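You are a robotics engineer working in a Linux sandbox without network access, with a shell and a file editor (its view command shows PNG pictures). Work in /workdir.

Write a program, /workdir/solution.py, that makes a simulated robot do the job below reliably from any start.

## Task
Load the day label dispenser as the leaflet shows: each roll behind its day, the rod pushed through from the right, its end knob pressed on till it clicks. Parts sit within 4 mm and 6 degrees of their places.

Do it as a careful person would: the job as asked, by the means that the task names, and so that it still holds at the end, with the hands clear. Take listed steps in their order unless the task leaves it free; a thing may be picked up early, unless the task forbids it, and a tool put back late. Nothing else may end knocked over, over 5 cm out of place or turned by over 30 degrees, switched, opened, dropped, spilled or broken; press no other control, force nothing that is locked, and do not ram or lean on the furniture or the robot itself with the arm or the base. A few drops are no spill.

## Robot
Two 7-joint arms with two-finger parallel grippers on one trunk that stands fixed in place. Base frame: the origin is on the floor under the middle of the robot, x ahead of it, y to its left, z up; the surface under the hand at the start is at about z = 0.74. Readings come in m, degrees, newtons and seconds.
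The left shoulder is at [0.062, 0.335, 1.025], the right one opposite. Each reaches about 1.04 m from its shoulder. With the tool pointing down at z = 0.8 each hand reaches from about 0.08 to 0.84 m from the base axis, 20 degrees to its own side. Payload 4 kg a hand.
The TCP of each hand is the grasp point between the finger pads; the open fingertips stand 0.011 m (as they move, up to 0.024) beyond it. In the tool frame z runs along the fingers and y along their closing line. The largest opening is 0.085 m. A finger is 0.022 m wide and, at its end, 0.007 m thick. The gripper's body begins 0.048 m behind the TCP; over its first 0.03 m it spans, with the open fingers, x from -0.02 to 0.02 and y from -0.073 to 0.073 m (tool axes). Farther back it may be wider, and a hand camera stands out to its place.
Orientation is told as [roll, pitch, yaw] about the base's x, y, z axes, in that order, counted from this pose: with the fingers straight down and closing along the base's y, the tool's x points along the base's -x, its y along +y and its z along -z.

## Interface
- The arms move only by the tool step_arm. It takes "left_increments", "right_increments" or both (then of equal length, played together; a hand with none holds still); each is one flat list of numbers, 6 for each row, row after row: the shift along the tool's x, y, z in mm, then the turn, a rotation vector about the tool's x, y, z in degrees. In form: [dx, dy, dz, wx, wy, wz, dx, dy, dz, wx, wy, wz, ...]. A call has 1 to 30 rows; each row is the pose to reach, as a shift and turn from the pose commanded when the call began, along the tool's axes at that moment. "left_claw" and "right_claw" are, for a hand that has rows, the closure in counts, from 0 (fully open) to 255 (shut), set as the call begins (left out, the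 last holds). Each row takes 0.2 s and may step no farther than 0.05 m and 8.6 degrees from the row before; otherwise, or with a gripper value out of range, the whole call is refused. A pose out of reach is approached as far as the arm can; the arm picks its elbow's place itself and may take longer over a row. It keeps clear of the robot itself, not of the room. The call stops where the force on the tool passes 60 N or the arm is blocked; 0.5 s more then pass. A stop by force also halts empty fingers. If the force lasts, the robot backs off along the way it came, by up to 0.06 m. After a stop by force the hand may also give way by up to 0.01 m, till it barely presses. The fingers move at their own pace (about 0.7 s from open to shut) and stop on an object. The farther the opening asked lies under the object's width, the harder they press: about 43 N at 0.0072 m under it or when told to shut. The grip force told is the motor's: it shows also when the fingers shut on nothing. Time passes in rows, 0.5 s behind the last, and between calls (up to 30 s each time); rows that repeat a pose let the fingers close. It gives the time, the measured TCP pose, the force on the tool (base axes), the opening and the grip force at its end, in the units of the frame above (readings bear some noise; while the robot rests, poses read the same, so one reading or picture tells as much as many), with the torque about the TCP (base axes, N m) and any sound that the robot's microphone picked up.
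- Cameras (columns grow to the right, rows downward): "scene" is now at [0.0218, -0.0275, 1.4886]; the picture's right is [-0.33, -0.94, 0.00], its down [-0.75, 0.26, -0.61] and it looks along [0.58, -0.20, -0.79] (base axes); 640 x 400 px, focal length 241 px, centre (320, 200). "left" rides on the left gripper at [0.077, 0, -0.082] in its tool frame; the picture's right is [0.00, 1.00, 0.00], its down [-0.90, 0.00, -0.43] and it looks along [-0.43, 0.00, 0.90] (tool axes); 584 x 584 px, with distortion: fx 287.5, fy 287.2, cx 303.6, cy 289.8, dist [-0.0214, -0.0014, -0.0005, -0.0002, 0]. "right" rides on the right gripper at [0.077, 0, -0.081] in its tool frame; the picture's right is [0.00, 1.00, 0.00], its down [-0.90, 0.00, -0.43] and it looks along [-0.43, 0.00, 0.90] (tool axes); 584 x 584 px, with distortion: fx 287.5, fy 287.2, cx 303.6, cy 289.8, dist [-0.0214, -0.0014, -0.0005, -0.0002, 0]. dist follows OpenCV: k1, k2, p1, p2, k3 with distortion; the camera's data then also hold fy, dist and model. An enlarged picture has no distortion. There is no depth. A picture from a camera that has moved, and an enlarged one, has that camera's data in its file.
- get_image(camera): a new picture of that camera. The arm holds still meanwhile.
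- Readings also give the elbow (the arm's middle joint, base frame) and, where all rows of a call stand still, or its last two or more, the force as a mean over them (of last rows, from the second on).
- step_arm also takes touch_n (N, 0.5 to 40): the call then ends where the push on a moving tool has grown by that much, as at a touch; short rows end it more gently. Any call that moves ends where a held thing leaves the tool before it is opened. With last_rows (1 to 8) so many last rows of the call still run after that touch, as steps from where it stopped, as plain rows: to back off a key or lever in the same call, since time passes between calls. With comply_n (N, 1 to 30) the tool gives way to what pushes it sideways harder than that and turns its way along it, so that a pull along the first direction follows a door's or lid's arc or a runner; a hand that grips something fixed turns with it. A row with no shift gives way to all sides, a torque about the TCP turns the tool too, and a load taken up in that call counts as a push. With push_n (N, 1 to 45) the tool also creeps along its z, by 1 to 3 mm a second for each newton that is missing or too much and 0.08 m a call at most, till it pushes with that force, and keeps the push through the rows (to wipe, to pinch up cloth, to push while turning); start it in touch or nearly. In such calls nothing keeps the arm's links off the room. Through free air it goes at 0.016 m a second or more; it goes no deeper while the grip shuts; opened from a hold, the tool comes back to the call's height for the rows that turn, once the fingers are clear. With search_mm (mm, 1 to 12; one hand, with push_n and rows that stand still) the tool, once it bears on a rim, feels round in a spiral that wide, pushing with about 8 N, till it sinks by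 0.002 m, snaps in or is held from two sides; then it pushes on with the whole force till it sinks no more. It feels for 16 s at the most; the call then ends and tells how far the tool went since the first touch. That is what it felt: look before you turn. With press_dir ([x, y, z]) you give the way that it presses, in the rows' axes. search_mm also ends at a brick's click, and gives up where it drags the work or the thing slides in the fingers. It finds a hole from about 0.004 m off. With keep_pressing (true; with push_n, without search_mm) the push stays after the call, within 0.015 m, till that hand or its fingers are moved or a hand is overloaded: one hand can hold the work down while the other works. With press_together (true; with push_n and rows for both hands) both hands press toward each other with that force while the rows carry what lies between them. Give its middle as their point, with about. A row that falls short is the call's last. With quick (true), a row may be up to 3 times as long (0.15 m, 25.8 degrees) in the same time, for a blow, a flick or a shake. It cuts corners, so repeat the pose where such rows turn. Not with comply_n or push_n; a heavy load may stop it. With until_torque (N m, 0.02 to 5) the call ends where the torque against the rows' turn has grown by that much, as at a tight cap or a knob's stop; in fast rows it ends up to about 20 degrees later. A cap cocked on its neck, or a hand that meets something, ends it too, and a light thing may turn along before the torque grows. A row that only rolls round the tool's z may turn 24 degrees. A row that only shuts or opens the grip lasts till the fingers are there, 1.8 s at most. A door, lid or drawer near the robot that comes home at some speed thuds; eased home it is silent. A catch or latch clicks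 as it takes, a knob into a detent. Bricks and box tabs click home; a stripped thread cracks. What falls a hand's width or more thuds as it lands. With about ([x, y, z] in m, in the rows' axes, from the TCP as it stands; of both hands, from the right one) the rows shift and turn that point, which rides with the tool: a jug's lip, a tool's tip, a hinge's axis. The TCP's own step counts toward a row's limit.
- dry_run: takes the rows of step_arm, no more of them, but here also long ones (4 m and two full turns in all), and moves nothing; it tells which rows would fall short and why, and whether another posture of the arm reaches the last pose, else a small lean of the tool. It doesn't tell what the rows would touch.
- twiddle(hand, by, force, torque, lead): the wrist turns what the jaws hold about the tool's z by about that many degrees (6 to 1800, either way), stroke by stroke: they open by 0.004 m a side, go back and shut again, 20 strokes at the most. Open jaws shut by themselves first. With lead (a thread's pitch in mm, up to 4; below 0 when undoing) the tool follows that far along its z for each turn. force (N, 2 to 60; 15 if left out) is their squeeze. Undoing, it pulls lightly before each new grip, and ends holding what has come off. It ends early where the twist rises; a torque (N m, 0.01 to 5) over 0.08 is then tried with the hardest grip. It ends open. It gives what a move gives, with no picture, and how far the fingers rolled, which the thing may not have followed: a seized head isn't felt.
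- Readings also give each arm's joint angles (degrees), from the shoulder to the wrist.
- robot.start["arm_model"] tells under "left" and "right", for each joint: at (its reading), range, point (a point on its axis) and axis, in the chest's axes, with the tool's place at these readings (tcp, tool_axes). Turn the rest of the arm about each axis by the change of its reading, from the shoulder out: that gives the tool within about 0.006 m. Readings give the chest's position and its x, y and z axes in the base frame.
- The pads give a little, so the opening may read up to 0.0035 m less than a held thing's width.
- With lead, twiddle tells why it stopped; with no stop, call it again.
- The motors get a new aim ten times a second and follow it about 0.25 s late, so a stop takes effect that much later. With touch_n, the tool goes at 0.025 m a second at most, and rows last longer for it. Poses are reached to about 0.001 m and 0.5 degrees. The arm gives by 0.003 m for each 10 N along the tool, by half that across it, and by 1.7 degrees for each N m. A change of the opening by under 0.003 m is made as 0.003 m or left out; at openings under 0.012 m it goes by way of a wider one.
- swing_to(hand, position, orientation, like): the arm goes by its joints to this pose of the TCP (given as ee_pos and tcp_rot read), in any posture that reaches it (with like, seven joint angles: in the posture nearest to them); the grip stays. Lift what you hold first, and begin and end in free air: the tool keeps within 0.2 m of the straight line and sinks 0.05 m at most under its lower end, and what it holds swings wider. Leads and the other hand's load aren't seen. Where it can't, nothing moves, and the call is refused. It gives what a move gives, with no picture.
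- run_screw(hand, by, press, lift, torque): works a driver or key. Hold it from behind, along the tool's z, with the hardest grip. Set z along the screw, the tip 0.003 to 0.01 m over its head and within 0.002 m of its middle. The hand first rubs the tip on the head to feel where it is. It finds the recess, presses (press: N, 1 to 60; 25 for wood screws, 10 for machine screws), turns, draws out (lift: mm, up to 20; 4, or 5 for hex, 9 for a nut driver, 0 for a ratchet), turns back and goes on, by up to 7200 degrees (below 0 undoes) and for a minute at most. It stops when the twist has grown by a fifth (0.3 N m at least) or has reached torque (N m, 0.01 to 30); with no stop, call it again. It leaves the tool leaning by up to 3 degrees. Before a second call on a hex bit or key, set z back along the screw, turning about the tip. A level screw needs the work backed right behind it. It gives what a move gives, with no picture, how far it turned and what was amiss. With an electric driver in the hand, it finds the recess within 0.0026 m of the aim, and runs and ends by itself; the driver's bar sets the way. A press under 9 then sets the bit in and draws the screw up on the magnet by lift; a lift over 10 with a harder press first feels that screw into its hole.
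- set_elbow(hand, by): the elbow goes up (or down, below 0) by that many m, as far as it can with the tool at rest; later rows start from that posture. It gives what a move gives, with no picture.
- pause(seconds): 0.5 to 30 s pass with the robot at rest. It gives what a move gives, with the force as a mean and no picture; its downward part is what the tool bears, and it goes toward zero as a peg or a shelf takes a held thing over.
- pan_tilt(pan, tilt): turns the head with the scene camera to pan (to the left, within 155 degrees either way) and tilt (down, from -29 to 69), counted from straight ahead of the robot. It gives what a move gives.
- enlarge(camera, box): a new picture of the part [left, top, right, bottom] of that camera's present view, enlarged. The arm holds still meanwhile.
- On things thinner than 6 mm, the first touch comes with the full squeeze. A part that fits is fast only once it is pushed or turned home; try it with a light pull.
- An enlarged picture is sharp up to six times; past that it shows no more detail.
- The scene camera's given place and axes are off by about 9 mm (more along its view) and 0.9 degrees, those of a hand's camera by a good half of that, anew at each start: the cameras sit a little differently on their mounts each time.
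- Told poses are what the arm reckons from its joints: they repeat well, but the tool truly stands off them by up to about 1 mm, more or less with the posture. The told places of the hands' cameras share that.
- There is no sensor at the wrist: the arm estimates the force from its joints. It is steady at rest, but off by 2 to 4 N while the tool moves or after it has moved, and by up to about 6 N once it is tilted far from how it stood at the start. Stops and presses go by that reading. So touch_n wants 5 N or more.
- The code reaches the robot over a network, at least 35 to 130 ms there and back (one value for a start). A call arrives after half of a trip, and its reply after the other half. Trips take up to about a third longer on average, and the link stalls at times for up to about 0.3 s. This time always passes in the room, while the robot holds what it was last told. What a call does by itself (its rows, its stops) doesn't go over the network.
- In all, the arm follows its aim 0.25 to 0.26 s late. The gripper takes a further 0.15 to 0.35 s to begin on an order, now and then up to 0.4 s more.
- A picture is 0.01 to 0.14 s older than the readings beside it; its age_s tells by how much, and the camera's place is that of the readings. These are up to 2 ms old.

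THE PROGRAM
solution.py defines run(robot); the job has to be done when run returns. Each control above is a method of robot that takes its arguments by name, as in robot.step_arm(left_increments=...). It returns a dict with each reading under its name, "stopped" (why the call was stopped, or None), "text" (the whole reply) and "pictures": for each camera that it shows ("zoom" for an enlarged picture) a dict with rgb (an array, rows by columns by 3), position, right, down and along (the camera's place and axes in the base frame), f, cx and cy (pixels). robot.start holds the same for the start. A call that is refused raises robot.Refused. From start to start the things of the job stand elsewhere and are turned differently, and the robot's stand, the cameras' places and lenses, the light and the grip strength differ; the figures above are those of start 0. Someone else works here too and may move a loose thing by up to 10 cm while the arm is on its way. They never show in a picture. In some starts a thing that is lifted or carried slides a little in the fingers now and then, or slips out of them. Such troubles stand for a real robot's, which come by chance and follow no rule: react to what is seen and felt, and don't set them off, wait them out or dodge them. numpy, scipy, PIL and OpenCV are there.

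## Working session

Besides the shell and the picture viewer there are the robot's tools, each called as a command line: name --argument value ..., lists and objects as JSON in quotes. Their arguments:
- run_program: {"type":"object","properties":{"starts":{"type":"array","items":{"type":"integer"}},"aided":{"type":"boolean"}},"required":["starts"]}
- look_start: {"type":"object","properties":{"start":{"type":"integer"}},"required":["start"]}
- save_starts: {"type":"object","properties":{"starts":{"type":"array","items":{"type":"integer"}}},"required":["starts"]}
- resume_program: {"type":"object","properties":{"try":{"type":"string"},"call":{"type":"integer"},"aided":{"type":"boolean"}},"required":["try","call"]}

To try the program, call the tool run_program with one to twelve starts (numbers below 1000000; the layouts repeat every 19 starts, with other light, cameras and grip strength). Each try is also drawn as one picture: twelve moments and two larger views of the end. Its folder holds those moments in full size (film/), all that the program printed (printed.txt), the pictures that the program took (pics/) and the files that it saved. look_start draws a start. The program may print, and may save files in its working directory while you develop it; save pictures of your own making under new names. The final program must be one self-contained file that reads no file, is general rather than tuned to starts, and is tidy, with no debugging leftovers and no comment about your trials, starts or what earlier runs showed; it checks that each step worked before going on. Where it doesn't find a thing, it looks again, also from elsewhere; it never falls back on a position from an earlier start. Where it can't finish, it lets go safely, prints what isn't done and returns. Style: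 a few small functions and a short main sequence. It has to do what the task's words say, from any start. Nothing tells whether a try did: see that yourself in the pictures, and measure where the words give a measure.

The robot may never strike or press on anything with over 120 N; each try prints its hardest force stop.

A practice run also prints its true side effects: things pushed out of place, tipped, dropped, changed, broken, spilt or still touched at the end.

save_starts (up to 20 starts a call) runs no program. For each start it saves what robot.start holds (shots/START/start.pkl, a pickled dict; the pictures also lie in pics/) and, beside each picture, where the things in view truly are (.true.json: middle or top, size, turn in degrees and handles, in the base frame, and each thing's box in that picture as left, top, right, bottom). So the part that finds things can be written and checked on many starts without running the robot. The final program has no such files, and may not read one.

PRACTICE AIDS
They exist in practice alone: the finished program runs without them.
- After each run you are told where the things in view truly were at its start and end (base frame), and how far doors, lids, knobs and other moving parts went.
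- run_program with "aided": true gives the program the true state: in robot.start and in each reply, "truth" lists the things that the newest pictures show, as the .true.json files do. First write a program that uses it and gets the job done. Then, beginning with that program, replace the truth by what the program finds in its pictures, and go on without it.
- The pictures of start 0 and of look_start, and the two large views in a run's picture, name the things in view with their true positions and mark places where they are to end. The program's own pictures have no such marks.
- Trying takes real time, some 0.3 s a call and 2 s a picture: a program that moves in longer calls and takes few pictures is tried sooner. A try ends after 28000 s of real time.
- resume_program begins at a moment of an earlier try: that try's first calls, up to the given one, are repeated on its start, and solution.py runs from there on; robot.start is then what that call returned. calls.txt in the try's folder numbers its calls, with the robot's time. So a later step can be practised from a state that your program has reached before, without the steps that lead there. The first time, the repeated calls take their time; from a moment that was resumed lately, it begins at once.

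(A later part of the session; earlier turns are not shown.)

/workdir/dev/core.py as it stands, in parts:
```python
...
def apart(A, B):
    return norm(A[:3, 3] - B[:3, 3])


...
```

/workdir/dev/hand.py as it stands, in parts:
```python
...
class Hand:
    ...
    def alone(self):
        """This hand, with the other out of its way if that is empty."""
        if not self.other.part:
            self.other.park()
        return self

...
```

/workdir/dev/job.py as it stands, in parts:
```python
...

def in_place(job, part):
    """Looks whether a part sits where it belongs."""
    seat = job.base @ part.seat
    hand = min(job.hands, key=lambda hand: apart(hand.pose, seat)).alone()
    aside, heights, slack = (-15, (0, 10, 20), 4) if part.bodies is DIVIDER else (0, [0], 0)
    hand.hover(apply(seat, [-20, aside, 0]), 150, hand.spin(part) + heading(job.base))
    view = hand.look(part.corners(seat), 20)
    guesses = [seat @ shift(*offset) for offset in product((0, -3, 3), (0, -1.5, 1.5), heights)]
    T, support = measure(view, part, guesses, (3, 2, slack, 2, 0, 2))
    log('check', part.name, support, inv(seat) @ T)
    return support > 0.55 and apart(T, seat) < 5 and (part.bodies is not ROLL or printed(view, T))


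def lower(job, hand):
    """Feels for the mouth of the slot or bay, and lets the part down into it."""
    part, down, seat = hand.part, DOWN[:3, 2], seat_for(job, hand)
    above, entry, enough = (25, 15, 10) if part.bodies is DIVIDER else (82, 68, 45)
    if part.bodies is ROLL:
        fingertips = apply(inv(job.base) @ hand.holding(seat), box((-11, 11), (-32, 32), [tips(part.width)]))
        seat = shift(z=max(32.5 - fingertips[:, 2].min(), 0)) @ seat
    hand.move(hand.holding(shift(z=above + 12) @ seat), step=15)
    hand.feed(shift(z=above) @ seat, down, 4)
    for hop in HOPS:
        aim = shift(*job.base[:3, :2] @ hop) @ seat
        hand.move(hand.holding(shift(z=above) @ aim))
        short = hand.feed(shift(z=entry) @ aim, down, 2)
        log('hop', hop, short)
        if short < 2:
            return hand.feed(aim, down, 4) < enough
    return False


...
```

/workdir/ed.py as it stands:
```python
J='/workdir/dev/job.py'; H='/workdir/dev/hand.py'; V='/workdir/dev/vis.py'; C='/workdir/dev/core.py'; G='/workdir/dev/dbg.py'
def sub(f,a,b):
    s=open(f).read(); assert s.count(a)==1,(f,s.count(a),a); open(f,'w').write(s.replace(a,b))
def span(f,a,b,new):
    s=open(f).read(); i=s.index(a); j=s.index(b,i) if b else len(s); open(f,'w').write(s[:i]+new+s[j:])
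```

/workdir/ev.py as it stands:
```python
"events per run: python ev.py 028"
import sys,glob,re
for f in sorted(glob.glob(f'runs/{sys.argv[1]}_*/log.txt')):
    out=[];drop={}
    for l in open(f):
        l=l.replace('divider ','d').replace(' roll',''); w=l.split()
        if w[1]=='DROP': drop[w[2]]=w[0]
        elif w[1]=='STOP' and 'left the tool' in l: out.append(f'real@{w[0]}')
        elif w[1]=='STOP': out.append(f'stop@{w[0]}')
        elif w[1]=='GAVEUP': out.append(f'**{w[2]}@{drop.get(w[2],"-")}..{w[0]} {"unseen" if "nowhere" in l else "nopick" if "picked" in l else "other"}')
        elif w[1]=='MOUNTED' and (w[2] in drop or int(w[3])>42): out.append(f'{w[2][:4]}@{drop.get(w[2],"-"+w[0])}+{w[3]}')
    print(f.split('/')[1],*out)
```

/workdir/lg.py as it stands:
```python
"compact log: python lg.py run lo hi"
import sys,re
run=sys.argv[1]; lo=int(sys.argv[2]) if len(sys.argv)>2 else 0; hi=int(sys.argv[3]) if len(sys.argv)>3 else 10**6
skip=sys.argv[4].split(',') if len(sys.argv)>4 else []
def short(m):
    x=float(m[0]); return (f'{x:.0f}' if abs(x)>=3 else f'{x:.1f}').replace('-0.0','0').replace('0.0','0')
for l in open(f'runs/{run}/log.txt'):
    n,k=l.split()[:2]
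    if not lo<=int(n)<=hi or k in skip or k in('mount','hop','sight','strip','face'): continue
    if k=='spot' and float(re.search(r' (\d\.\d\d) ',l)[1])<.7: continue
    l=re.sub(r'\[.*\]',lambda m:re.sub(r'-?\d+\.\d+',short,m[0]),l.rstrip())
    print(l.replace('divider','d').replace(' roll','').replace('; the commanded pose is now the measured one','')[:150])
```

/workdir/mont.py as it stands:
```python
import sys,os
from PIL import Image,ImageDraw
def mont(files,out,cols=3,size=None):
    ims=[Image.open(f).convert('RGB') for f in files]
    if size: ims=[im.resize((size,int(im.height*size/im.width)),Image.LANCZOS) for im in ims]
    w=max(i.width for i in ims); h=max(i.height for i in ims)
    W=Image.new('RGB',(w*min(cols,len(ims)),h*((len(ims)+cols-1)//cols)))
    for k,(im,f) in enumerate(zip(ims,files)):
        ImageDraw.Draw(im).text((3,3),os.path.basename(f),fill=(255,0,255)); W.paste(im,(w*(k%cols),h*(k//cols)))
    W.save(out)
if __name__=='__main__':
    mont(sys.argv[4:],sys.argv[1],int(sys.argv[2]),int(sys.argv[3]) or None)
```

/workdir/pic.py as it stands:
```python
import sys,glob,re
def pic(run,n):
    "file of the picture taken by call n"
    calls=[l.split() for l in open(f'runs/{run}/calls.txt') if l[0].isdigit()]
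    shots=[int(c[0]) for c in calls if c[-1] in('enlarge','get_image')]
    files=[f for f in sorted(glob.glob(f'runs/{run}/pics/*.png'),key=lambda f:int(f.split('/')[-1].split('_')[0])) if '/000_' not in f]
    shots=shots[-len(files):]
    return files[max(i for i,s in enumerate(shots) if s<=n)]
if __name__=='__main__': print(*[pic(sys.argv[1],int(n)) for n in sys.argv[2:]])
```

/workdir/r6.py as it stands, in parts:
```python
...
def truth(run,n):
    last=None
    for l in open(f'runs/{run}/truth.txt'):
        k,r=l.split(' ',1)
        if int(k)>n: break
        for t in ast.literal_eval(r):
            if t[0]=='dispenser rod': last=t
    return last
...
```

run_program --starts '[201,202,204,205,207,209,210,212]' --aided true

```text
start 201: the program ran to its end; ended at 1196 s after 669 calls; force stops 0; side effects: none; picture: runs/051_start201/film.png
truly, at the start (base frame, m): label dispenser middle [0.592, 0.182, 0.768], turned -100.0 degrees; roll divider middle [0.561, -0.079, 0.786], turned -116.0 degrees; roll divider middle [0.542, -0.117, 0.786], turned -116.0 degrees; roll divider middle [0.524, -0.154, 0.786], turned -116.0 degrees; roll divider middle [0.505, -0.192, 0.786], turned -116.0 degrees; roll divider middle [0.487, -0.23, 0.786], turned -116.0 degrees; roll divider middle [0.468, -0.268, 0.786], turned -116.0 degrees; monday label roll middle [0.428, 0.215, 0.773], turned 0.0 degrees; tuesday label roll middle [0.425, 0.047, 0.773], turned 0.0 degrees; wednesday label roll middle [0.431, 0.382, 0.773], turned 0.0 degrees; thursday label roll middle [0.426, 0.103, 0.773], turned 0.0 degrees; friday label roll middle [0.43, 0.326, 0.773], turned 0.0 degrees; saturday label roll middle [0.427, 0.159, 0.773], turned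 0.0 degrees; sunday label roll middle [0.429, 0.271, 0.773], turned 0.0 degrees; dispenser rod middle [0.694, -0.127, 0.767], turned -170.0 degrees; end knob middle [0.685, 0.414, 0.76], turned 3.0 degrees
truly, at the end (base frame, m): label dispenser middle [0.592, 0.182, 0.768], turned -100.0 degrees; roll divider middle [0.615, 0.256, 0.788], turned -100.0 degrees; roll divider middle [0.611, 0.228, 0.797], turned -99.0 degrees; roll divider middle [0.604, 0.195, 0.788], turned -100.0 degrees; roll divider middle [0.588, 0.104, 0.788], turned -100.0 degrees; roll divider middle [0.599, 0.165, 0.788], turned -100.0 degrees; roll divider middle [0.593, 0.134, 0.788], turned -101.0 degrees; monday label roll middle [0.617, 0.272, 0.776], turned 170.0 degrees; tuesday label roll middle [0.612, 0.242, 0.775], turned -9.0 degrees; wednesday label roll middle [0.607, 0.21, 0.775], turned 170.0 degrees; thursday label roll middle [0.6, 0.18, 0.776], turned -10.0 degrees; friday label roll middle [0.595, 0.15, 0.776], turned -10.0 degrees; saturday label roll middle [0.592, 0.118, 0.776], turned 169.0 degrees; sunday label roll middle [0.585, 0.088, 0.776], turned 170.0 degrees; dispenser rod middle [0.694, -0.127, 0.767], turned -170.0 degrees; end knob middle [0.685, 0.414, 0.76], turned 3.0 degrees
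Stopped: the Tuesday roll is nowhere to be seen. Not in place: Tuesday roll, rod, knob.

start 202: the program ran to its end; ended at 704 s after 431 calls; force stops 0; side effects: none; picture: runs/051_start202/film.png
truly, at the start (base frame, m): label dispenser middle [0.73, 0.102, 0.768], turned -85.0 degrees; roll divider middle [0.629, -0.068, 0.786], turned -76.0 degrees; roll divider middle [0.639, -0.109, 0.786], turned -76.0 degrees; roll divider middle [0.649, -0.15, 0.786], turned -76.0 degrees; roll divider middle [0.659, -0.19, 0.786], turned -76.0 degrees; roll divider middle [0.669, -0.231, 0.786], turned -76.0 degrees; roll divider middle [0.679, -0.272, 0.786], turned -76.0 degrees; monday label roll middle [0.558, 0.227, 0.773], turned -88.0 degrees; tuesday label roll middle [0.562, 0.059, 0.773], turned -88.0 degrees; wednesday label roll middle [0.554, 0.395, 0.773], turned -89.0 degrees; thursday label roll middle [0.561, 0.115, 0.773], turned -89.0 degrees; friday label roll middle [0.556, 0.339, 0.773], turned -88.0 degrees; saturday label roll middle [0.559, 0.171, 0.773], turned -88.0 degrees; sunday label roll middle [0.557, 0.283, 0.773], turned -89.0 degrees; dispenser rod middle [0.856, -0.035, 0.767], turned -170.0 degrees; end knob middle [0.851, 0.27, 0.76], turned -26.0 degrees
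truly, at the end (base frame, m): label dispenser middle [0.724, 0.108, 0.768], turned -82.0 degrees; roll divider middle [0.744, 0.032, 0.788], turned -82.0 degrees; roll divider middle [0.724, 0.185, 0.788], turned -82.0 degrees; roll divider middle [0.739, 0.062, 0.788], turned -82.0 degrees; roll divider middle [0.728, 0.155, 0.788], turned -83.0 degrees; monday label roll middle [0.723, 0.202, 0.776], turned -174.0 degrees; tuesday label roll middle [0.728, 0.169, 0.776], turned -173.0 degrees; wednesday label roll middle [0.731, 0.138, 0.776], turned -172.0 degrees; thursday label roll middle [0.735, 0.109, 0.776], turned -173.0 degrees; friday label roll middle [0.74, 0.078, 0.776], turned -172.0 degrees; saturday label roll middle [0.744, 0.047, 0.776], turned 8.0 degrees; sunday label roll middle [0.748, 0.015, 0.776], turned 8.0 degrees; dispenser rod middle [0.734, 0.103, 0.777], turned 8.0 degrees; end knob middle [0.716, 0.236, 0.777], turned 8.0 degrees; roll rest middle [0.558, 0.227, 0.746], turned -89.0 degrees; divider stand middle [0.653, -0.168, 0.751], turned -76.0 degrees

start 204: the program ran to its end; ended at 972 s after 520 calls; force stops 0; side effects: none; picture: runs/051_start204/film.png
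truly, at the start (base frame, m): label dispenser middle [0.683, 0.002, 0.768], turned -93.0 degrees; roll divider middle [0.503, -0.114, 0.786], turned -93.0 degrees; roll divider middle [0.501, -0.156, 0.786], turned -93.0 degrees; roll divider middle [0.499, -0.198, 0.786], turned -93.0 degrees; roll divider middle [0.497, -0.24, 0.786], turned -93.0 degrees; roll divider middle [0.495, -0.282, 0.786], turned -93.0 degrees; roll divider middle [0.493, -0.324, 0.786], turned -93.0 degrees; monday label roll middle [0.504, 0.217, 0.773], turned -89.0 degrees; tuesday label roll middle [0.515, 0.049, 0.773], turned -89.0 degrees; wednesday label roll middle [0.492, 0.384, 0.773], turned -90.0 degrees; thursday label roll middle [0.511, 0.105, 0.773], turned -90.0 degrees; friday label roll middle [0.496, 0.329, 0.773], turned -89.0 degrees; saturday label roll middle [0.508, 0.161, 0.773], turned -89.0 degrees; sunday label roll middle [0.5, 0.273, 0.773], turned -90.0 degrees; dispenser rod middle [0.723, -0.268, 0.767], turned 176.0 degrees; end knob middle [0.767, 0.171, 0.76], turned 19.0 degrees
truly, at the end (base frame, m): label dispenser middle [0.682, 0.004, 0.768], turned -92.0 degrees; roll divider middle [0.694, 0.082, 0.788], turned 88.0 degrees; roll divider middle [0.693, 0.051, 0.788], turned -92.0 degrees; roll divider middle [0.692, 0.019, 0.788], turned -93.0 degrees; roll divider middle [0.691, -0.012, 0.788], turned -92.0 degrees; roll divider middle [0.69, -0.042, 0.788], turned -92.0 degrees; roll divider middle [0.688, -0.073, 0.788], turned -92.0 degrees; monday label roll middle [0.694, 0.097, 0.776], turned -2.0 degrees; tuesday label roll middle [0.692, 0.065, 0.776], turned -3.0 degrees; wednesday label roll middle [0.693, 0.035, 0.776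], turned 178.0 degrees; thursday label roll middle [0.692, 0.003, 0.776], turned -2.0 degrees; friday label roll middle [0.693, -0.026, 0.776], turned -2.0 degrees; saturday label roll middle [0.689, -0.058, 0.776], turned 179.0 degrees; sunday label roll middle [0.69, -0.089, 0.776], turned -2.0 degrees; dispenser rod middle [0.691, -0.002, 0.777], turned 178.0 degrees; end knob middle [0.696, 0.132, 0.777], turned -2.0 degrees

start 205: the program ran to its end; ended at 1072 s after 689 calls; force stops 0; side effects: none; picture: runs/051_start205/film.png
truly, at the start (base frame, m): label dispenser middle [0.63, 0.131, 0.768], turned -97.0 degrees; roll divider middle [0.537, -0.113, 0.786], turned -60.0 degrees; roll divider middle [0.558, -0.15, 0.786], turned -60.0 degrees; roll divider middle [0.578, -0.186, 0.786], turned -60.0 degrees; roll divider middle [0.599, -0.222, 0.786], turned -60.0 degrees; roll divider middle [0.62, -0.259, 0.786], turned -60.0 degrees; roll divider middle [0.641, -0.295, 0.786], turned -60.0 degrees; monday label roll middle [0.497, 0.216, 0.773], turned 0.0 degrees; tuesday label roll middle [0.49, 0.048, 0.773], turned 0.0 degrees; wednesday label roll middle [0.504, 0.384, 0.773], turned 0.0 degrees; thursday label roll middle [0.492, 0.104, 0.773], turned 0.0 degrees; friday label roll middle [0.502, 0.328, 0.773], turned 0.0 degrees; saturday label roll middle [0.495, 0.16, 0.773], turned 0.0 degrees; sunday label roll middle [0.5, 0.272, 0.773], turned 0.0 degrees; dispenser rod middle [0.733, -0.162, 0.767], turned -174.0 degrees; end knob middle [0.653, 0.303, 0.76], turned -20.0 degrees
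truly, at the end (base frame, m): label dispenser middle [0.63, 0.131, 0.768], turned -97.0 degrees; roll divider middle [0.649, 0.206, 0.788], turned -97.0 degrees; roll divider middle [0.644, 0.176, 0.788], turned -97.0 degrees; roll divider middle [0.642, 0.145, 0.788], turned 83.0 degrees; roll divider middle [0.637, 0.114, 0.788], turned -97.0 degrees; roll divider middle [0.633, 0.084, 0.788], turned -97.0 degrees; roll divider middle [0.63, 0.053, 0.788], turned -97.0 degrees; monday label roll middle [0.651, 0.222, 0.776], turned 173.0 degrees; tuesday label roll middle [0.647, 0.191, 0.775], turned 173.0 degrees; wednesday label roll middle [0.643, 0.161, 0.775], turned 173.0 degrees; thursday label roll middle [0.637, 0.13, 0.776], turned 173.0 degrees; friday label roll middle [0.636, 0.099, 0.776], turned -8.0 degrees; saturday label roll middle [0.631, 0.069, 0.776], turned 173.0 degrees; sunday label roll middle [0.628, 0.037, 0.775], turned 173.0 degrees; dispenser rod middle [0.627, -0.152, 0.761], turned 164.0 degrees; end knob middle [0.653, 0.303, 0.76], turned -20.0 degrees
Stopped: the rod is nowhere to be seen. Not in place: rod, knob.

start 207: the program ran to its end; ended at 1056 s after 588 calls; force stops 0; side effects: none; picture: runs/051_start207/film.png
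truly, at the start (base frame, m): label dispenser middle [0.5, 0.069, 0.768], turned -90.0 degrees; roll divider middle [0.4, -0.195, 0.786], turned -88.0 degrees; roll divider middle [0.401, -0.237, 0.786], turned -88.0 degrees; roll divider middle [0.403, -0.279, 0.786], turned -88.0 degrees; roll divider middle [0.404, -0.321, 0.786], turned -88.0 degrees; roll divider middle [0.405, -0.363, 0.786], turned -88.0 degrees; roll divider middle [0.407, -0.405, 0.786], turned -88.0 degrees; monday label roll middle [0.349, 0.198, 0.773], turned -88.0 degrees; tuesday label roll middle [0.358, 0.031, 0.773], turned -88.0 degrees; wednesday label roll middle [0.34, 0.366, 0.773], turned -89.0 degrees; thursday label roll middle [0.355, 0.087, 0.773], turned -89.0 degrees; friday label roll middle [0.343, 0.31, 0.773], turned -88.0 degrees; saturday label roll middle [0.352, 0.143, 0.773], turned -88.0 degrees; sunday label roll middle [0.346, 0.254, 0.773], turned -90.0 degrees; dispenser rod middle [0.516, -0.272, 0.767], turned -164.0 degrees; end knob middle [0.667, 0.21, 0.76], turned -34.0 degrees
truly, at the end (base frame, m): label dispenser middle [0.501, 0.07, 0.768], turned -102.0 degrees; roll divider middle [0.527, 0.144, 0.788], turned -102.0 degrees; roll divider middle [0.521, 0.113, 0.788], turned -102.0 degrees; roll divider middle [0.514, 0.084, 0.788], turned -102.0 degrees; roll divider middle [0.494, -0.007, 0.788], turned -102.0 degrees; roll divider middle [0.506, 0.053, 0.788], turned -102.0 degrees; roll divider middle [0.501, 0.023, 0.788], turned -102.0 degrees; monday label roll middle [0.532, 0.159, 0.776], turned 167.0 degrees; tuesday label roll middle [0.526, 0.128, 0.776], turned -12.0 degrees; wednesday label roll middle [0.518, 0.098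, 0.776], turned -12.0 degrees; thursday label roll middle [0.511, 0.068, 0.776], turned 167.0 degrees; friday label roll middle [0.506, 0.038, 0.776], turned -12.0 degrees; saturday label roll middle [0.497, 0.007, 0.776], turned -13.0 degrees; sunday label roll middle [0.49, -0.023, 0.776], turned -13.0 degrees; dispenser rod middle [0.509, 0.062, 0.777], turned -12.0 degrees; end knob middle [0.538, 0.193, 0.777], turned -12.0 degrees

start 209: the program ran to its end; ended at 910 s after 493 calls; force stops 0; side effects: none; picture: runs/051_start209/film.png
truly, at the start (base frame, m): label dispenser middle [0.562, -0.042, 0.768], turned -94.0 degrees; roll divider middle [0.457, -0.3, 0.786], turned -86.0 degrees; roll divider middle [0.46, -0.342, 0.786], turned -86.0 degrees; roll divider middle [0.463, -0.384, 0.786], turned -86.0 degrees; roll divider middle [0.466, -0.426, 0.786], turned -86.0 degrees; roll divider middle [0.469, -0.468, 0.786], turned -86.0 degrees; roll divider middle [0.472, -0.51, 0.786], turned -86.0 degrees; monday label roll middle [0.412, 0.025, 0.773], turned -88.0 degrees; tuesday label roll middle [0.393, -0.142, 0.773], turned -88.0 degrees; wednesday label roll middle [0.432, 0.192, 0.773], turned -88.0 degrees; thursday label roll middle [0.399, -0.086, 0.773], turned -88.0 degrees; friday label roll middle [0.425, 0.136, 0.773], turned -88.0 degrees; saturday label roll middle [0.406, -0.031, 0.773], turned -88.0 degrees; sunday label roll middle [0.419, 0.081, 0.773], turned -88.0 degrees; dispenser rod middle [0.719, -0.186, 0.767], turned -172.0 degrees; end knob middle [0.676, 0.178, 0.76], turned -26.0 degrees
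truly, at the end (base frame, m): label dispenser middle [0.562, -0.034, 0.768], turned -94.0 degrees; roll divider middle [0.576, 0.043, 0.788], turned 86.0 degrees; roll divider middle [0.574, 0.012, 0.788], turned -94.0 degrees; roll divider middle [0.573, -0.019, 0.788], turned -94.0 degrees; roll divider middle [0.57, -0.05, 0.788], turned -94.0 degrees; roll divider middle [0.568, -0.081, 0.788], turned -94.0 degrees; roll divider middle [0.566, -0.111, 0.788], turned -94.0 degrees; monday label roll middle [0.577, 0.059, 0.776], turned -4.0 degrees; tuesday label roll middle [0.574, 0.028, 0.776], turned -3.0 degrees; wednesday label roll middle [0.574, -0.004, 0.776], turned 177.0 degrees; thursday label roll middle [0.574, -0.035, 0.776], turned 176.0 degrees; friday label roll middle [0.57, -0.065, 0.776], turned 175.0 degrees; saturday label roll middle [0.57, -0.097, 0.776], turned -3.0 degrees; sunday label roll middle [0.566, -0.128, 0.776], turned 176.0 degrees; dispenser rod middle [0.571, -0.041, 0.777], turned 176.0 degrees; end knob middle [0.579, 0.093, 0.777], turned -4.0 degrees

start 210: the program ran to its end; ended at 2472 s after 1280 calls; force stops 0; side effects: none; picture: runs/051_start210/film.png
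truly, at the start (base frame, m): label dispenser middle [0.65, 0.094, 0.768], turned -101.0 degrees; roll divider middle [0.6, -0.152, 0.786], turned -98.0 degrees; roll divider middle [0.594, -0.194, 0.786], turned -98.0 degrees; roll divider middle [0.588, -0.235, 0.786], turned -98.0 degrees; roll divider middle [0.582, -0.277, 0.786], turned -98.0 degrees; roll divider middle [0.577, -0.318, 0.786], turned -98.0 degrees; roll divider middle [0.571, -0.36, 0.786], turned -98.0 degrees; monday label roll middle [0.513, 0.107, 0.773], turned -88.0 degrees; tuesday label roll middle [0.511, -0.061, 0.773], turned -88.0 degrees; wednesday label roll middle [0.515, 0.275, 0.773], turned -89.0 degrees; thursday label roll middle [0.512, -0.005, 0.773], turned -89.0 degrees; friday label roll middle [0.515, 0.219, 0.773], turned -88.0 degrees; saturday label roll middle [0.513, 0.051, 0.773], turned -88.0 degrees; sunday label roll middle [0.514, 0.163, 0.773], turned -89.0 degrees; dispenser rod middle [0.724, -0.182, 0.767], turned -157.0 degrees; end knob middle [0.728, 0.311, 0.76], turned -26.0 degrees
truly, at the end (base frame, m): label dispenser middle [0.656, 0.102, 0.768], turned -103.0 degrees; roll divider middle [0.682, 0.175, 0.788], turned -103.0 degrees; roll divider middle [0.674, 0.145, 0.788], turned -103.0 degrees; roll divider middle [0.669, 0.115, 0.788], turned -103.0 degrees; roll divider middle [0.647, 0.024, 0.788], turned 77.0 degrees; roll divider middle [0.662, 0.084, 0.788], turned -103.0 degrees; roll divider middle [0.655, 0.054, 0.788], turned -103.0 degrees; monday label roll middle [0.687, 0.19, 0.776], turned 167.0 degrees; tuesday label roll middle [0.677, 0.163, 0.776], turned 167.0 degrees; wednesday label roll middle [0.673, 0.132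, 0.775], turned 167.0 degrees; thursday label roll middle [0.666, 0.102, 0.775], turned 165.0 degrees; friday label roll middle [0.658, 0.07, 0.776], turned 167.0 degrees; saturday label roll middle [0.651, 0.039, 0.776], turned -13.0 degrees; sunday label roll middle [0.644, 0.011, 0.776], turned -13.0 degrees; dispenser rod middle [0.664, 0.094, 0.777], turned 167.0 degrees; end knob middle [0.693, 0.225, 0.777], turned 167.0 degrees

start 212: the program ran to its end; ended at 906 s after 516 calls; force stops 0; side effects: none; picture: runs/051_start212/film.png
truly, at the start (base frame, m): label dispenser middle [0.61, 0.026, 0.768], turned -92.0 degrees; roll divider middle [0.515, -0.191, 0.786], turned -96.0 degrees; roll divider middle [0.511, -0.232, 0.786], turned -96.0 degrees; roll divider middle [0.506, -0.274, 0.786], turned -96.0 degrees; roll divider middle [0.502, -0.316, 0.786], turned -96.0 degrees; roll divider middle [0.498, -0.358, 0.786], turned -96.0 degrees; roll divider middle [0.494, -0.4, 0.786], turned -96.0 degrees; monday label roll middle [0.419, 0.07, 0.773], turned -86.0 degrees; tuesday label roll middle [0.444, -0.096, 0.773], turned -86.0 degrees; wednesday label roll middle [0.394, 0.236, 0.773], turned -86.0 degrees; thursday label roll middle [0.436, -0.041, 0.773], turned -86.0 degrees; friday label roll middle [0.402, 0.181, 0.773], turned -86.0 degrees; saturday label roll middle [0.427, 0.014, 0.773], turned -86.0 degrees; sunday label roll middle [0.411, 0.125, 0.773], turned -86.0 degrees; dispenser rod middle [0.638, -0.277, 0.767], turned -171.0 degrees; end knob middle [0.537, 0.19, 0.76], turned -10.0 degrees
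truly, at the end (base frame, m): label dispenser middle [0.61, 0.033, 0.768], turned -99.0 degrees; roll divider middle [0.631, 0.108, 0.788], turned -99.0 degrees; roll divider middle [0.627, 0.078, 0.788], turned -99.0 degrees; roll divider middle [0.622, 0.047, 0.788], turned -99.0 degrees; roll divider middle [0.617, 0.016, 0.788], turned -99.0 degrees; roll divider middle [0.612, -0.014, 0.788], turned -99.0 degrees; roll divider middle [0.607, -0.045, 0.788], turned -99.0 degrees; monday label roll middle [0.633, 0.124, 0.776], turned -9.0 degrees; tuesday label roll middle [0.629, 0.093, 0.776], turned -10.0 degrees; wednesday label roll middle [0.624, 0.062, 0.776], turned -10.0 degrees; thursday label roll middle [0.621, 0.03, 0.776], turned 171.0 degrees; friday label roll middle [0.616, 0.0, 0.776], turned 171.0 degrees; saturday label roll middle [0.608, -0.03, 0.776], turned -9.0 degrees; sunday label roll middle [0.605, -0.059, 0.776], turned 172.0 degrees; dispenser rod middle [0.619, 0.025, 0.777], turned 171.0 degrees; end knob middle [0.64, 0.158, 0.777], turned -9.0 degrees
```

```bash
cd /workdir; python ev.py 051
```

```text
051_start201 d2@100+53 d4@174+13 Mond@229+51 **Tuesday@280..506 unseen Satu@578+39 Sund@617+13 **Tuesday@280..668 unseen
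051_start202 d4@138+53 d6@211+13 Thur@285+13 knob@-430+47
051_start204 d1@73+86 d2@160+55 Frid@381+13 knob@475+56
051_start205 d3@117+83 d6@240+57 Wedn@337+13 Thur@350+51 Frid@402+51 **rod@495..597 unseen **rod@495..688 unseen
051_start207 d1@97+55 d3@172+53 d4@226+14 Mond@280+14 Tues@293+50 Frid@384+58 rod@484+80
051_start209 d1@81+68 d2@148+13 d5@201+13 Frid@319+14 Satu@333+51 rod@404+64
051_start210 d2@101+13 d5@155+463 d6@630+79 Tues@718+50 Wedn@769+84 rod@933+59 stop@1033 knob@992+299
051_start212 d1@88+13 d6@185+53 Thur@299+14 Frid@313+40 Satu@352+52 rod@426+61
```

```bash
cd /workdir; python lg.py 051_start201 100 160 divider,spot | tail -14; python lg.py 051_start201 272 345 divider | head -40; python - <<'EOF'
import re,ast
last=None
for l in open('runs/051_start201/truth.txt'):
    n,s=l.split(' ',1); t=ast.literal_eval(s)
    k=[x for x in t if (x[0]=='roll divider' and 0.21<x[1][1]<0.24 and x[1][0]>0.58) or 'tuesday' in x[0]]
    if k!=last and 150<int(n)<400 and len(k)==2: print(n,k); last=k
EOF
```

```text
118 choose d 2 True [left 3 14] [620 224 823 0.5 21 -10]
118 unwind right [5 28 -34 108 -66 8 -87] [143 -517 -17 51 -30 111]
125 reach d 2 [0 -0.2 0.5 0.1 -0.1 0.2]
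126 grip 2.7
130 doubt 0.91 [1.7 0.3 0 0.1 0 0]
132 held d 2 0.84 2.7 [0.5 0 0.2 0.1 0 -0.1]
133 held d 2 0.91 2.7 [1.2 0.3 0 -0.1 0 0]
142 check d 2 0.99 [-0.7 0.1 -0.2 0 0 0.4]
142 MOUNTED d 2 53
142 choose d 3 False [left 3 7] [522 -155 814 0 0 -26]
146 hover d 3 left 3 7.1 0.79 [524 -154 814 0 0 -26] [1.2 1.9 -0.5 0 0 0.3]
148 reach d 3 [-0.2 0.2 0.6 -0.2 -0.1 0.1]
149 grip 2.7
153 held d 3 0.98 2.7 [0.4 -1.2 0 -0.1 0 0]
273 hover Tuesday left 51 5.2 1.00 [424 46 774 0 0 179] [0.6 1.1 1.3 0 0 0.1]
275 reach Tuesday [-0.2 0 0.3 0 0.1 -0.1]
276 grip 50.7
280 DROP Tuesday 6 25 [467 88 868 -0.1 -0.2 -151]
282 check Tuesday 0.77 [4 1.9 0 -2.4 0 1.9]
282 print 0.10
285 spot Tuesday 0.99 [491 184 753 73 64 64]
289 study Tuesday 0.95 [491 184 754 70 67 68]
289 choose Tuesday True [left 51 106] [491 184 754 70 67 68]
292 reach Tuesday [0.5 0.2 0.7 0.3 0 -0.1]
293 grip 51.7
296 held Tuesday 1.00 51.7 [-0.3 -1.2 0 0.1 0.3 0.5]
296 pass [123 51 True]
301 reach Tuesday [-0.5 0.2 0.4 0 -0.2 0.1]
302 grip 51.3
310 held Tuesday 1.00 51.3 [-1.9 -3 1.6 0.5 0 0.1]
322 held Tuesday 1.00 51.3 [0.6 1.0 0.1 0.1 0 0]
331 check Tuesday 0.60 [-2.5 0.7 0 2.8 0 2.1]
331 print 0.27
335 spot Tuesday 0.99 [610 242 771 -84 6 150]
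339 study Tuesday 0.72 [611 242 778 -95 6 144]
339 choose Tuesday True [left 51 111] [611 242 778 -95 6 144]
342 reach Tuesday [-0.6 -0.6 0 -0.1 -0.2 -0.3]
343 grip 64.3
152 [('roll divider', [0.609, 0.226, 0.788], -100.0, 0), ('tuesday label roll', [0.425, 0.047, 0.773], 0.0, 90)]
231 [('roll divider', [0.609, 0.226, 0.788], -100.0, 0), ('tuesday label roll', [0.425, 0.047, 0.773], 32.0, 90)]
282 [('roll divider', [0.609, 0.226, 0.788], -100.0, 0), ('tuesday label roll', [0.491, 0.184, 0.752], 173.0, 0)]
296 [('roll divider', [0.609, 0.226, 0.788], -100.0, 0), ('tuesday label roll', [0.492, 0.185, 0.853], 173.0, 0)]
299 [('roll divider', [0.609, 0.226, 0.788], -100.0, 0), ('tuesday label roll', [0.599, 0.05, 0.905], -162.0, 45)]
307 [('roll divider', [0.609, 0.226, 0.788], -100.0, 0), ('tuesday label roll', [0.543, 0.216, 0.889], -18.0, 98)]
309 [('roll divider', [0.609, 0.226, 0.788], -100.0, 0), ('tuesday label roll', [0.609, 0.24, 0.868], -12.0, 91)]
318 [('roll divider', [0.609, 0.226, 0.788], -100.0, 0), ('tuesday label roll', [0.612, 0.241, 0.867], -11.0, 90)]
320 [('roll divider', [0.609, 0.226, 0.788], -100.0, 0), ('tuesday label roll', [0.543, 0.214, 0.888], -18.0, 99)]
322 [('roll divider', [0.609, 0.226, 0.788], -100.0, 0), ('tuesday label roll', [0.612, 0.242, 0.867], -11.0, 90)]
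331 [('roll divider', [0.609, 0.226, 0.788], -100.0, 0), ('tuesday label roll', [0.611, 0.242, 0.776], -9.0, 90)]
347 [('roll divider', [0.609, 0.226, 0.788], -100.0, 0), ('tuesday label roll', [0.612, 0.242, 0.775], -9.0, 90)]
371 [('roll divider', [0.61, 0.226, 0.788], -100.0, 0), ('tuesday label roll', [0.612, 0.242, 0.775], -9.0, 90)]
```

```bash
cd /workdir; python mont.py /tmp/a.png 3 420 $(python pic.py 051_start201 282 331 272 520); grep -h -B1 " print " runs/0[345]*/log.txt | grep -v "^--" | paste - - | awk '{print $3, $5, $NF}' | sort -k3 -n | awk '$3>0.15 && $3<0.8' | tr '\n' ';'; echo; grep -h " print " runs/0[345]*/log.txt | wc -l
```

```text
Sunday 0.91 0.17;Thursday 0.80 0.17;Monday 0.86 0.20;Tuesday 0.60 0.27;Monday 0.60 0.74;
263
```

View /tmp/a.png

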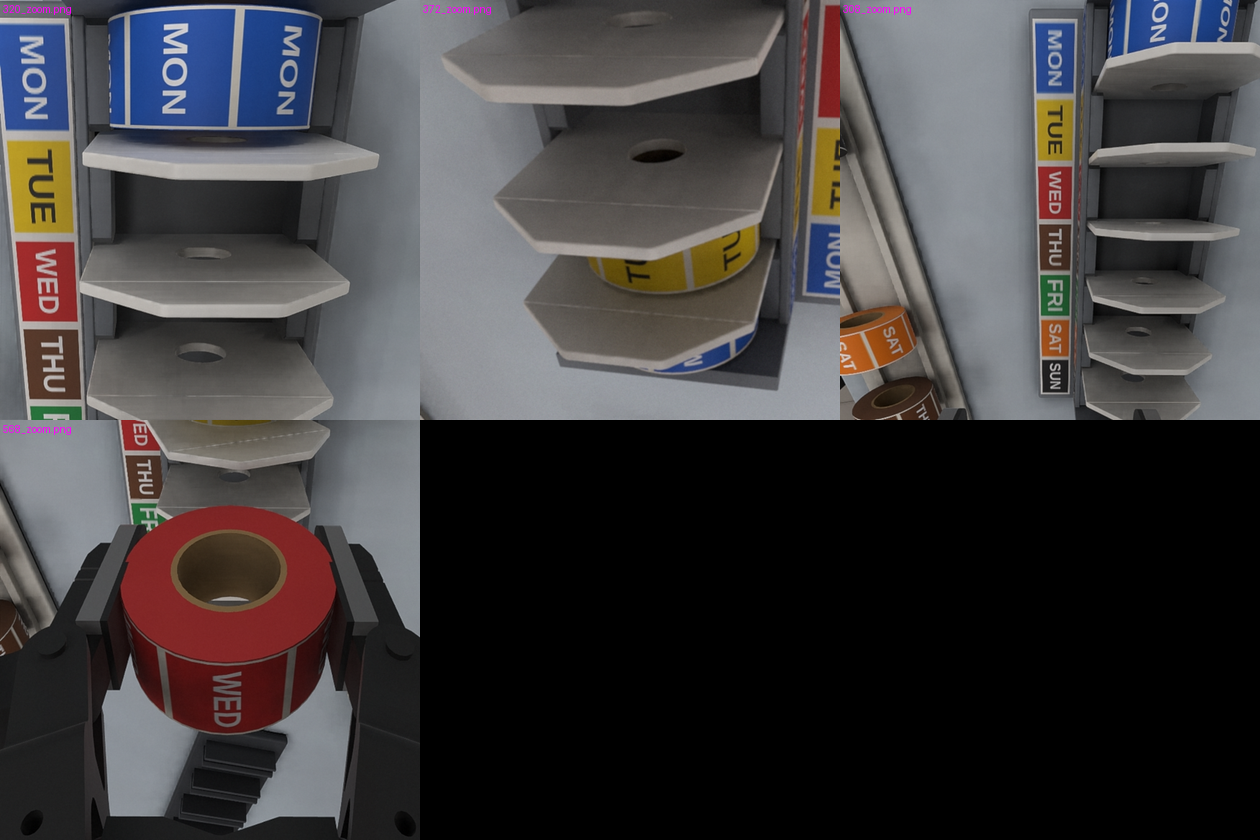

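```bash
cd /workdir; python - <<'EOF'
from ed import *
span(J,"def in_place(job, part):","    aside, heights, slack",'''def sees_seated(job, hand, part):
    seat = job.base @ part.seat
''')
sub(J,"def lower(job, hand):",'''def in_place(job, part):
    """Looks whether a part sits where it belongs, with the farther hand too if the nearer doesn't see it there."""
    hands = sorted(job.hands, key=lambda hand: apart(hand.pose, job.base @ part.seat))
    return any(sees_seated(job, hand.alone(), part) for hand in hands)


def lower(job, hand):''')
EOF
python lg.py 051_start210 155 620 divider,spot,unwind | grep -vE "^[0-9]+ (reach|doubt)" | head -70
```

```text
155 DROP d 5 11 15 [636 -26 908 2.1 -2.6 -10]
157 check d 5 0.49 [-4 0.2 21 -1.3 0 -2.6]
165 study d 5 0.81 [618 70 803 86 -32 -138]
165 choose d 5 True [left 3 102] [618 70 803 86 -32 -138]
185 study d 5 0.83 [618 69 804 -24 -62 15]
185 choose d 5 True [left 3 105] [618 69 804 -24 -62 15]
204 study d 5 0.69 [550 -271 776 -130 10 116]
204 choose d 5 True [left 3 121] [550 -271 776 -130 10 116]
215 grip 3.2
216 TRUE d 5 off [5 -0.4 7] at [583 -275 806] -98.0 0 2.9
218 TRUE d 5 off [-8 1.1 0.3] at [472 151 943] 90.0 52 2.9
219 TRUE d 5 off [-6 1.2 -5] at [646 48 834] 79.0 97 2.9
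223 held d 5 0.51 2.9 [-5 0 1.2 0.1 -6 0.1]
224 held d 5 0.78 2.9 [-0.6 0.1 0 -0.3 0 0]
230 TRUE d 5 off [-5 1.6 -9] at [646 49 932] 79.0 97 2.9
231 TRUE d 5 off [-10 -0.1 -2.0] at [471 150 941] 90.0 52 2.9
232 TRUE d 5 off [-5 1.9 -8] at [646 48 831] 79.0 97 2.9
235 TRUE d 5 off [-10 0.1 -2.6] at [471 150 941] 90.0 52 2.9
236 TRUE d 5 off [-9 2.4 -5] at [539 116 878] 79.0 56 2.9
238 TRUE d 5 off [-3 1.1 -10] at [648 47 829] 79.0 101 2.9
241 held d 5 0.44 2.9 [3 0.1 -0.8 0.2 -11 0]
242 held d 5 0.78 2.9 [-0.5 0.3 0 0 0 0]
250 TRUE d 5 off [-8 0 -5] at [472 150 939] 90.0 56 2.9
251 TRUE d 5 off [-1.8 0.6 -10] at [649 47 829] 79.0 101 2.9
254 TRUE d 5 off [-8 0 -6] at [472 150 938] 90.0 56 2.9
257 TRUE d 5 off [-2.5 0.7 -10] at [648 47 828] 79.0 101 2.9
260 held d 5 0.39 2.9 [-7 0 1.4 -0.1 -20 0]
261 held d 5 0.88 2.9 [0.1 -0.1 0 -0.2 0 0]
272 TRUE d 5 off [-8 0.7 -5] at [472 151 938] 90.0 56 2.9
278 check d 5 0.37 [-6 2.5 20 -0.5 0 0.2]
291 study d 5 0.88 [626 77 806 -86 39 150]
291 choose d 5 True [left 3 168] [626 77 806 -86 39 150]
296 grip 9.9
310 askew 0.57 [29 0.1 -34 1.6 121 -0.7]
322 study d 5 0.88 [626 78 807 -89 35 151]
322 choose d 5 True [right 3 114] [626 78 807 -89 35 151]
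334 grip 9.6
349 askew 0.47 [-2.5 0.3 16 0.2 10 1.2]
363 study d 5 0.94 [627 82 806 -19 -62 -11]
363 choose d 5 True [right 3 68] [627 82 806 -19 -62 -11]
373 grip 9.3
388 askew 0.00 [-15 0 -4 0.8 -11 1.0]
402 study d 5 0.77 [665 85 786 64 7 -34]
402 choose d 5 True None [665 85 786 64 7 -34]
422 askew 0.00 [-12 -0.1 -1.6 0 -3 -2.5]
436 study d 5 0.76 [686 75 767 153 -16 81]
436 choose d 5 True [left 3 149] [686 75 767 153 -16 81]
441 grip 6.1
455 askew 0.00 [8 0.1 -62 1.3 150 1.4]
495 askew 0.00 [-8 -0.1 -0.7 -1.2 0.7 0.8]
520 study d 5 0.85 [627 90 808 -8 -64 -12]
520 choose d 5 True [right 76 234] [627 90 808 -8 -64 -12]
524 grip 76.2
527 held d 5 0.98 76.2 [-0.3 -4 -1.1 2.1 -0.6 3]
527 pass [244 65 False]
532 grip 64.6
536 held d 5 0.84 64.6 [0.8 -1.1 -2.9 1.1 -0.2 -0.1]
536 pass [241 76 False]
538 TRUE d 5 off [0.4 -3 -2.7] at [596 28 882] -15.0 44 64.6
542 grip 76.2
546 held d 5 0.92 76.2 [1.7 -0.8 -1.4 -1.3 0 2.8]
546 pass [241 65 False]
552 grip 65.3
556 TRUE d 5 off [10 -0.2 -12] at [616 -71 810] -99.0 90 64.6
575 study d 5 0.87 [622 -61 751 82 -100 -96]
575 choose d 5 True [right 65 131] [622 -61 751 82 -100 -96]
579 grip 64.6
582 held d 5 0.82 64.6 [-1.1 0.2 1.0 -0.6 0 2.7]
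582 pass [127 3 True]
587 grip 2.9
```

```bash
cd /workdir; python lg.py 051_start210 990 1300 divider,spot,unwind | grep -vE "^[0-9]+ (reach|doubt)" | head -60
```

```text
992 DROP knob 6 6 [688 254 778 -0.2 -0.2 -10]
999 study knob 0.78 [681 229 753 -10 -170 -1.8]
999 choose knob True [left 24 14] [681 229 753 -10 -170 -1.8]
1005 grip 24.0
1009 behind [0 0.4 0.1 -0.1 0.1 -0.1]
1010 held knob 0.77 23.7 [-0.2 -5 5 -1.1 0 -0.4]
1011 TRUE knob off [0.7 3 -4] at [687 247 774] -110.0 41 23.7
1033 STOP step_arm stopped in row 1 (left hand): the arm was blocked
1038 press [0 0] 25 -7.5 False
1048 TRUE knob off [6 -0.4 -4] at [593 -73 791] 179.0 34 23.7
1059 study knob 0.95 [578 -72 752 86 30 31]
1059 choose knob True [right 24 107] [578 -72 752 86 30 31]
1063 grip 24.0
1066 held knob 0.98 24.0 [0.2 0.9 0 0.5 0.7 0]
1066 pass [285 26 False]
1072 grip 25.9
1076 held knob 1.00 25.9 [0.4 0.6 -0.1 0.1 -6 0.1]
1076 pass [200 24 False]
1085 held knob 1.00 25.9 [1.3 -0.9 1.3 2.9 11 -4]
1085 pass [201 24 False]
1092 grip 23.7
1106 study knob 1.00 [670 -285 751 -93 92 50]
1106 choose knob True [right 24 107] [670 -285 751 -93 92 50]
1110 grip 23.7
1113 held knob 0.80 23.7 [-1.1 -0.3 1.2 0.2 0.4 0]
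1113 pass [270 24 False]
1119 grip 23.0
1123 held knob 0.83 23.0 [-0.7 1.0 -0.3 -0.5 0.8 -2.8]
1123 pass [230 24 False]
1130 grip 23.7
1134 held knob 0.86 23.7 [-0.9 0.6 0.2 0 0.6 -0.3]
1134 pass [306 24 False]
1141 grip 23.0
1156 study knob 0.97 [607 -77 753 -4 -125 125]
1156 choose knob True [right 24 107] [607 -77 753 -4 -125 125]
1160 grip 24.0
1163 held knob 0.90 24.0 [2.3 -1.7 -0.5 -0.6 -1.3 5]
1163 pass [289 26 False]
1169 grip 25.6
1173 held knob 0.88 25.6 [-0.6 0.1 0 0.2 -5 0.1]
1173 pass [195 24 False]
1180 grip 24.0
1184 held knob 0.95 24.0 [0 0 -0.5 -0.2 -1.2 0.1]
1184 pass [250 24 False]
1191 grip 24.0
1206 study knob 0.97 [599 -79 752 37 -105 -105]
1206 choose knob True [right 24 107] [599 -79 752 37 -105 -105]
1210 grip 23.7
1213 held knob 0.99 23.7 [-0.2 0.1 0.6 0.3 -1.0 0.1]
1213 pass [286 24 False]
1219 grip 23.0
1220 TRUE knob off [0.3 -3 -6] at [601 49 905] -6.0 51 23.0
1223 held knob 0.92 23.0 [-5 -0.1 0 0.3 1.7 -15]
1223 pass [219 24 False]
1230 grip 23.0
1234 held knob 0.85 23.0 [1.1 -0.7 0.1 -0.4 -0.8 2.3]
1234 pass [112 24 True]
1241 grip 23.7
1251 behind [-0.3 -0.8 0.3 0 0 0]
1252 held knob 1.00 23.7 [0.2 0.3 0.6 -0.7 0 0.1]
```

```bash
cd /workdir; cat final.sh; sh final.sh; python chk.py | tail -7; awk 'length>120' solution.py; wc -l solution.py
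```

```text
cd /workdir; cat dev/core.py dev/vis.py dev/hand.py dev/job.py | grep -vE "^\s*(log\(|_keep\(|_state\[)" > solution.py; python -m py_compile solution.py && wc -l solution.py
1561 solution.py
unused local pinch distance
undefined set()
unused {'SIDE_WALL', 'run'}
longest [(25, 'pick'), (20, 'fit'), (19, 'pass_over'), (18, 'solve_mount'), (18, 'push_through'), (18, 'play'), (18, 'cap'), (16, 'seek')] 163
unused methods {'__iter__', '__init__'}
unknown attrs set()
dups set()
1561 solution.py
```

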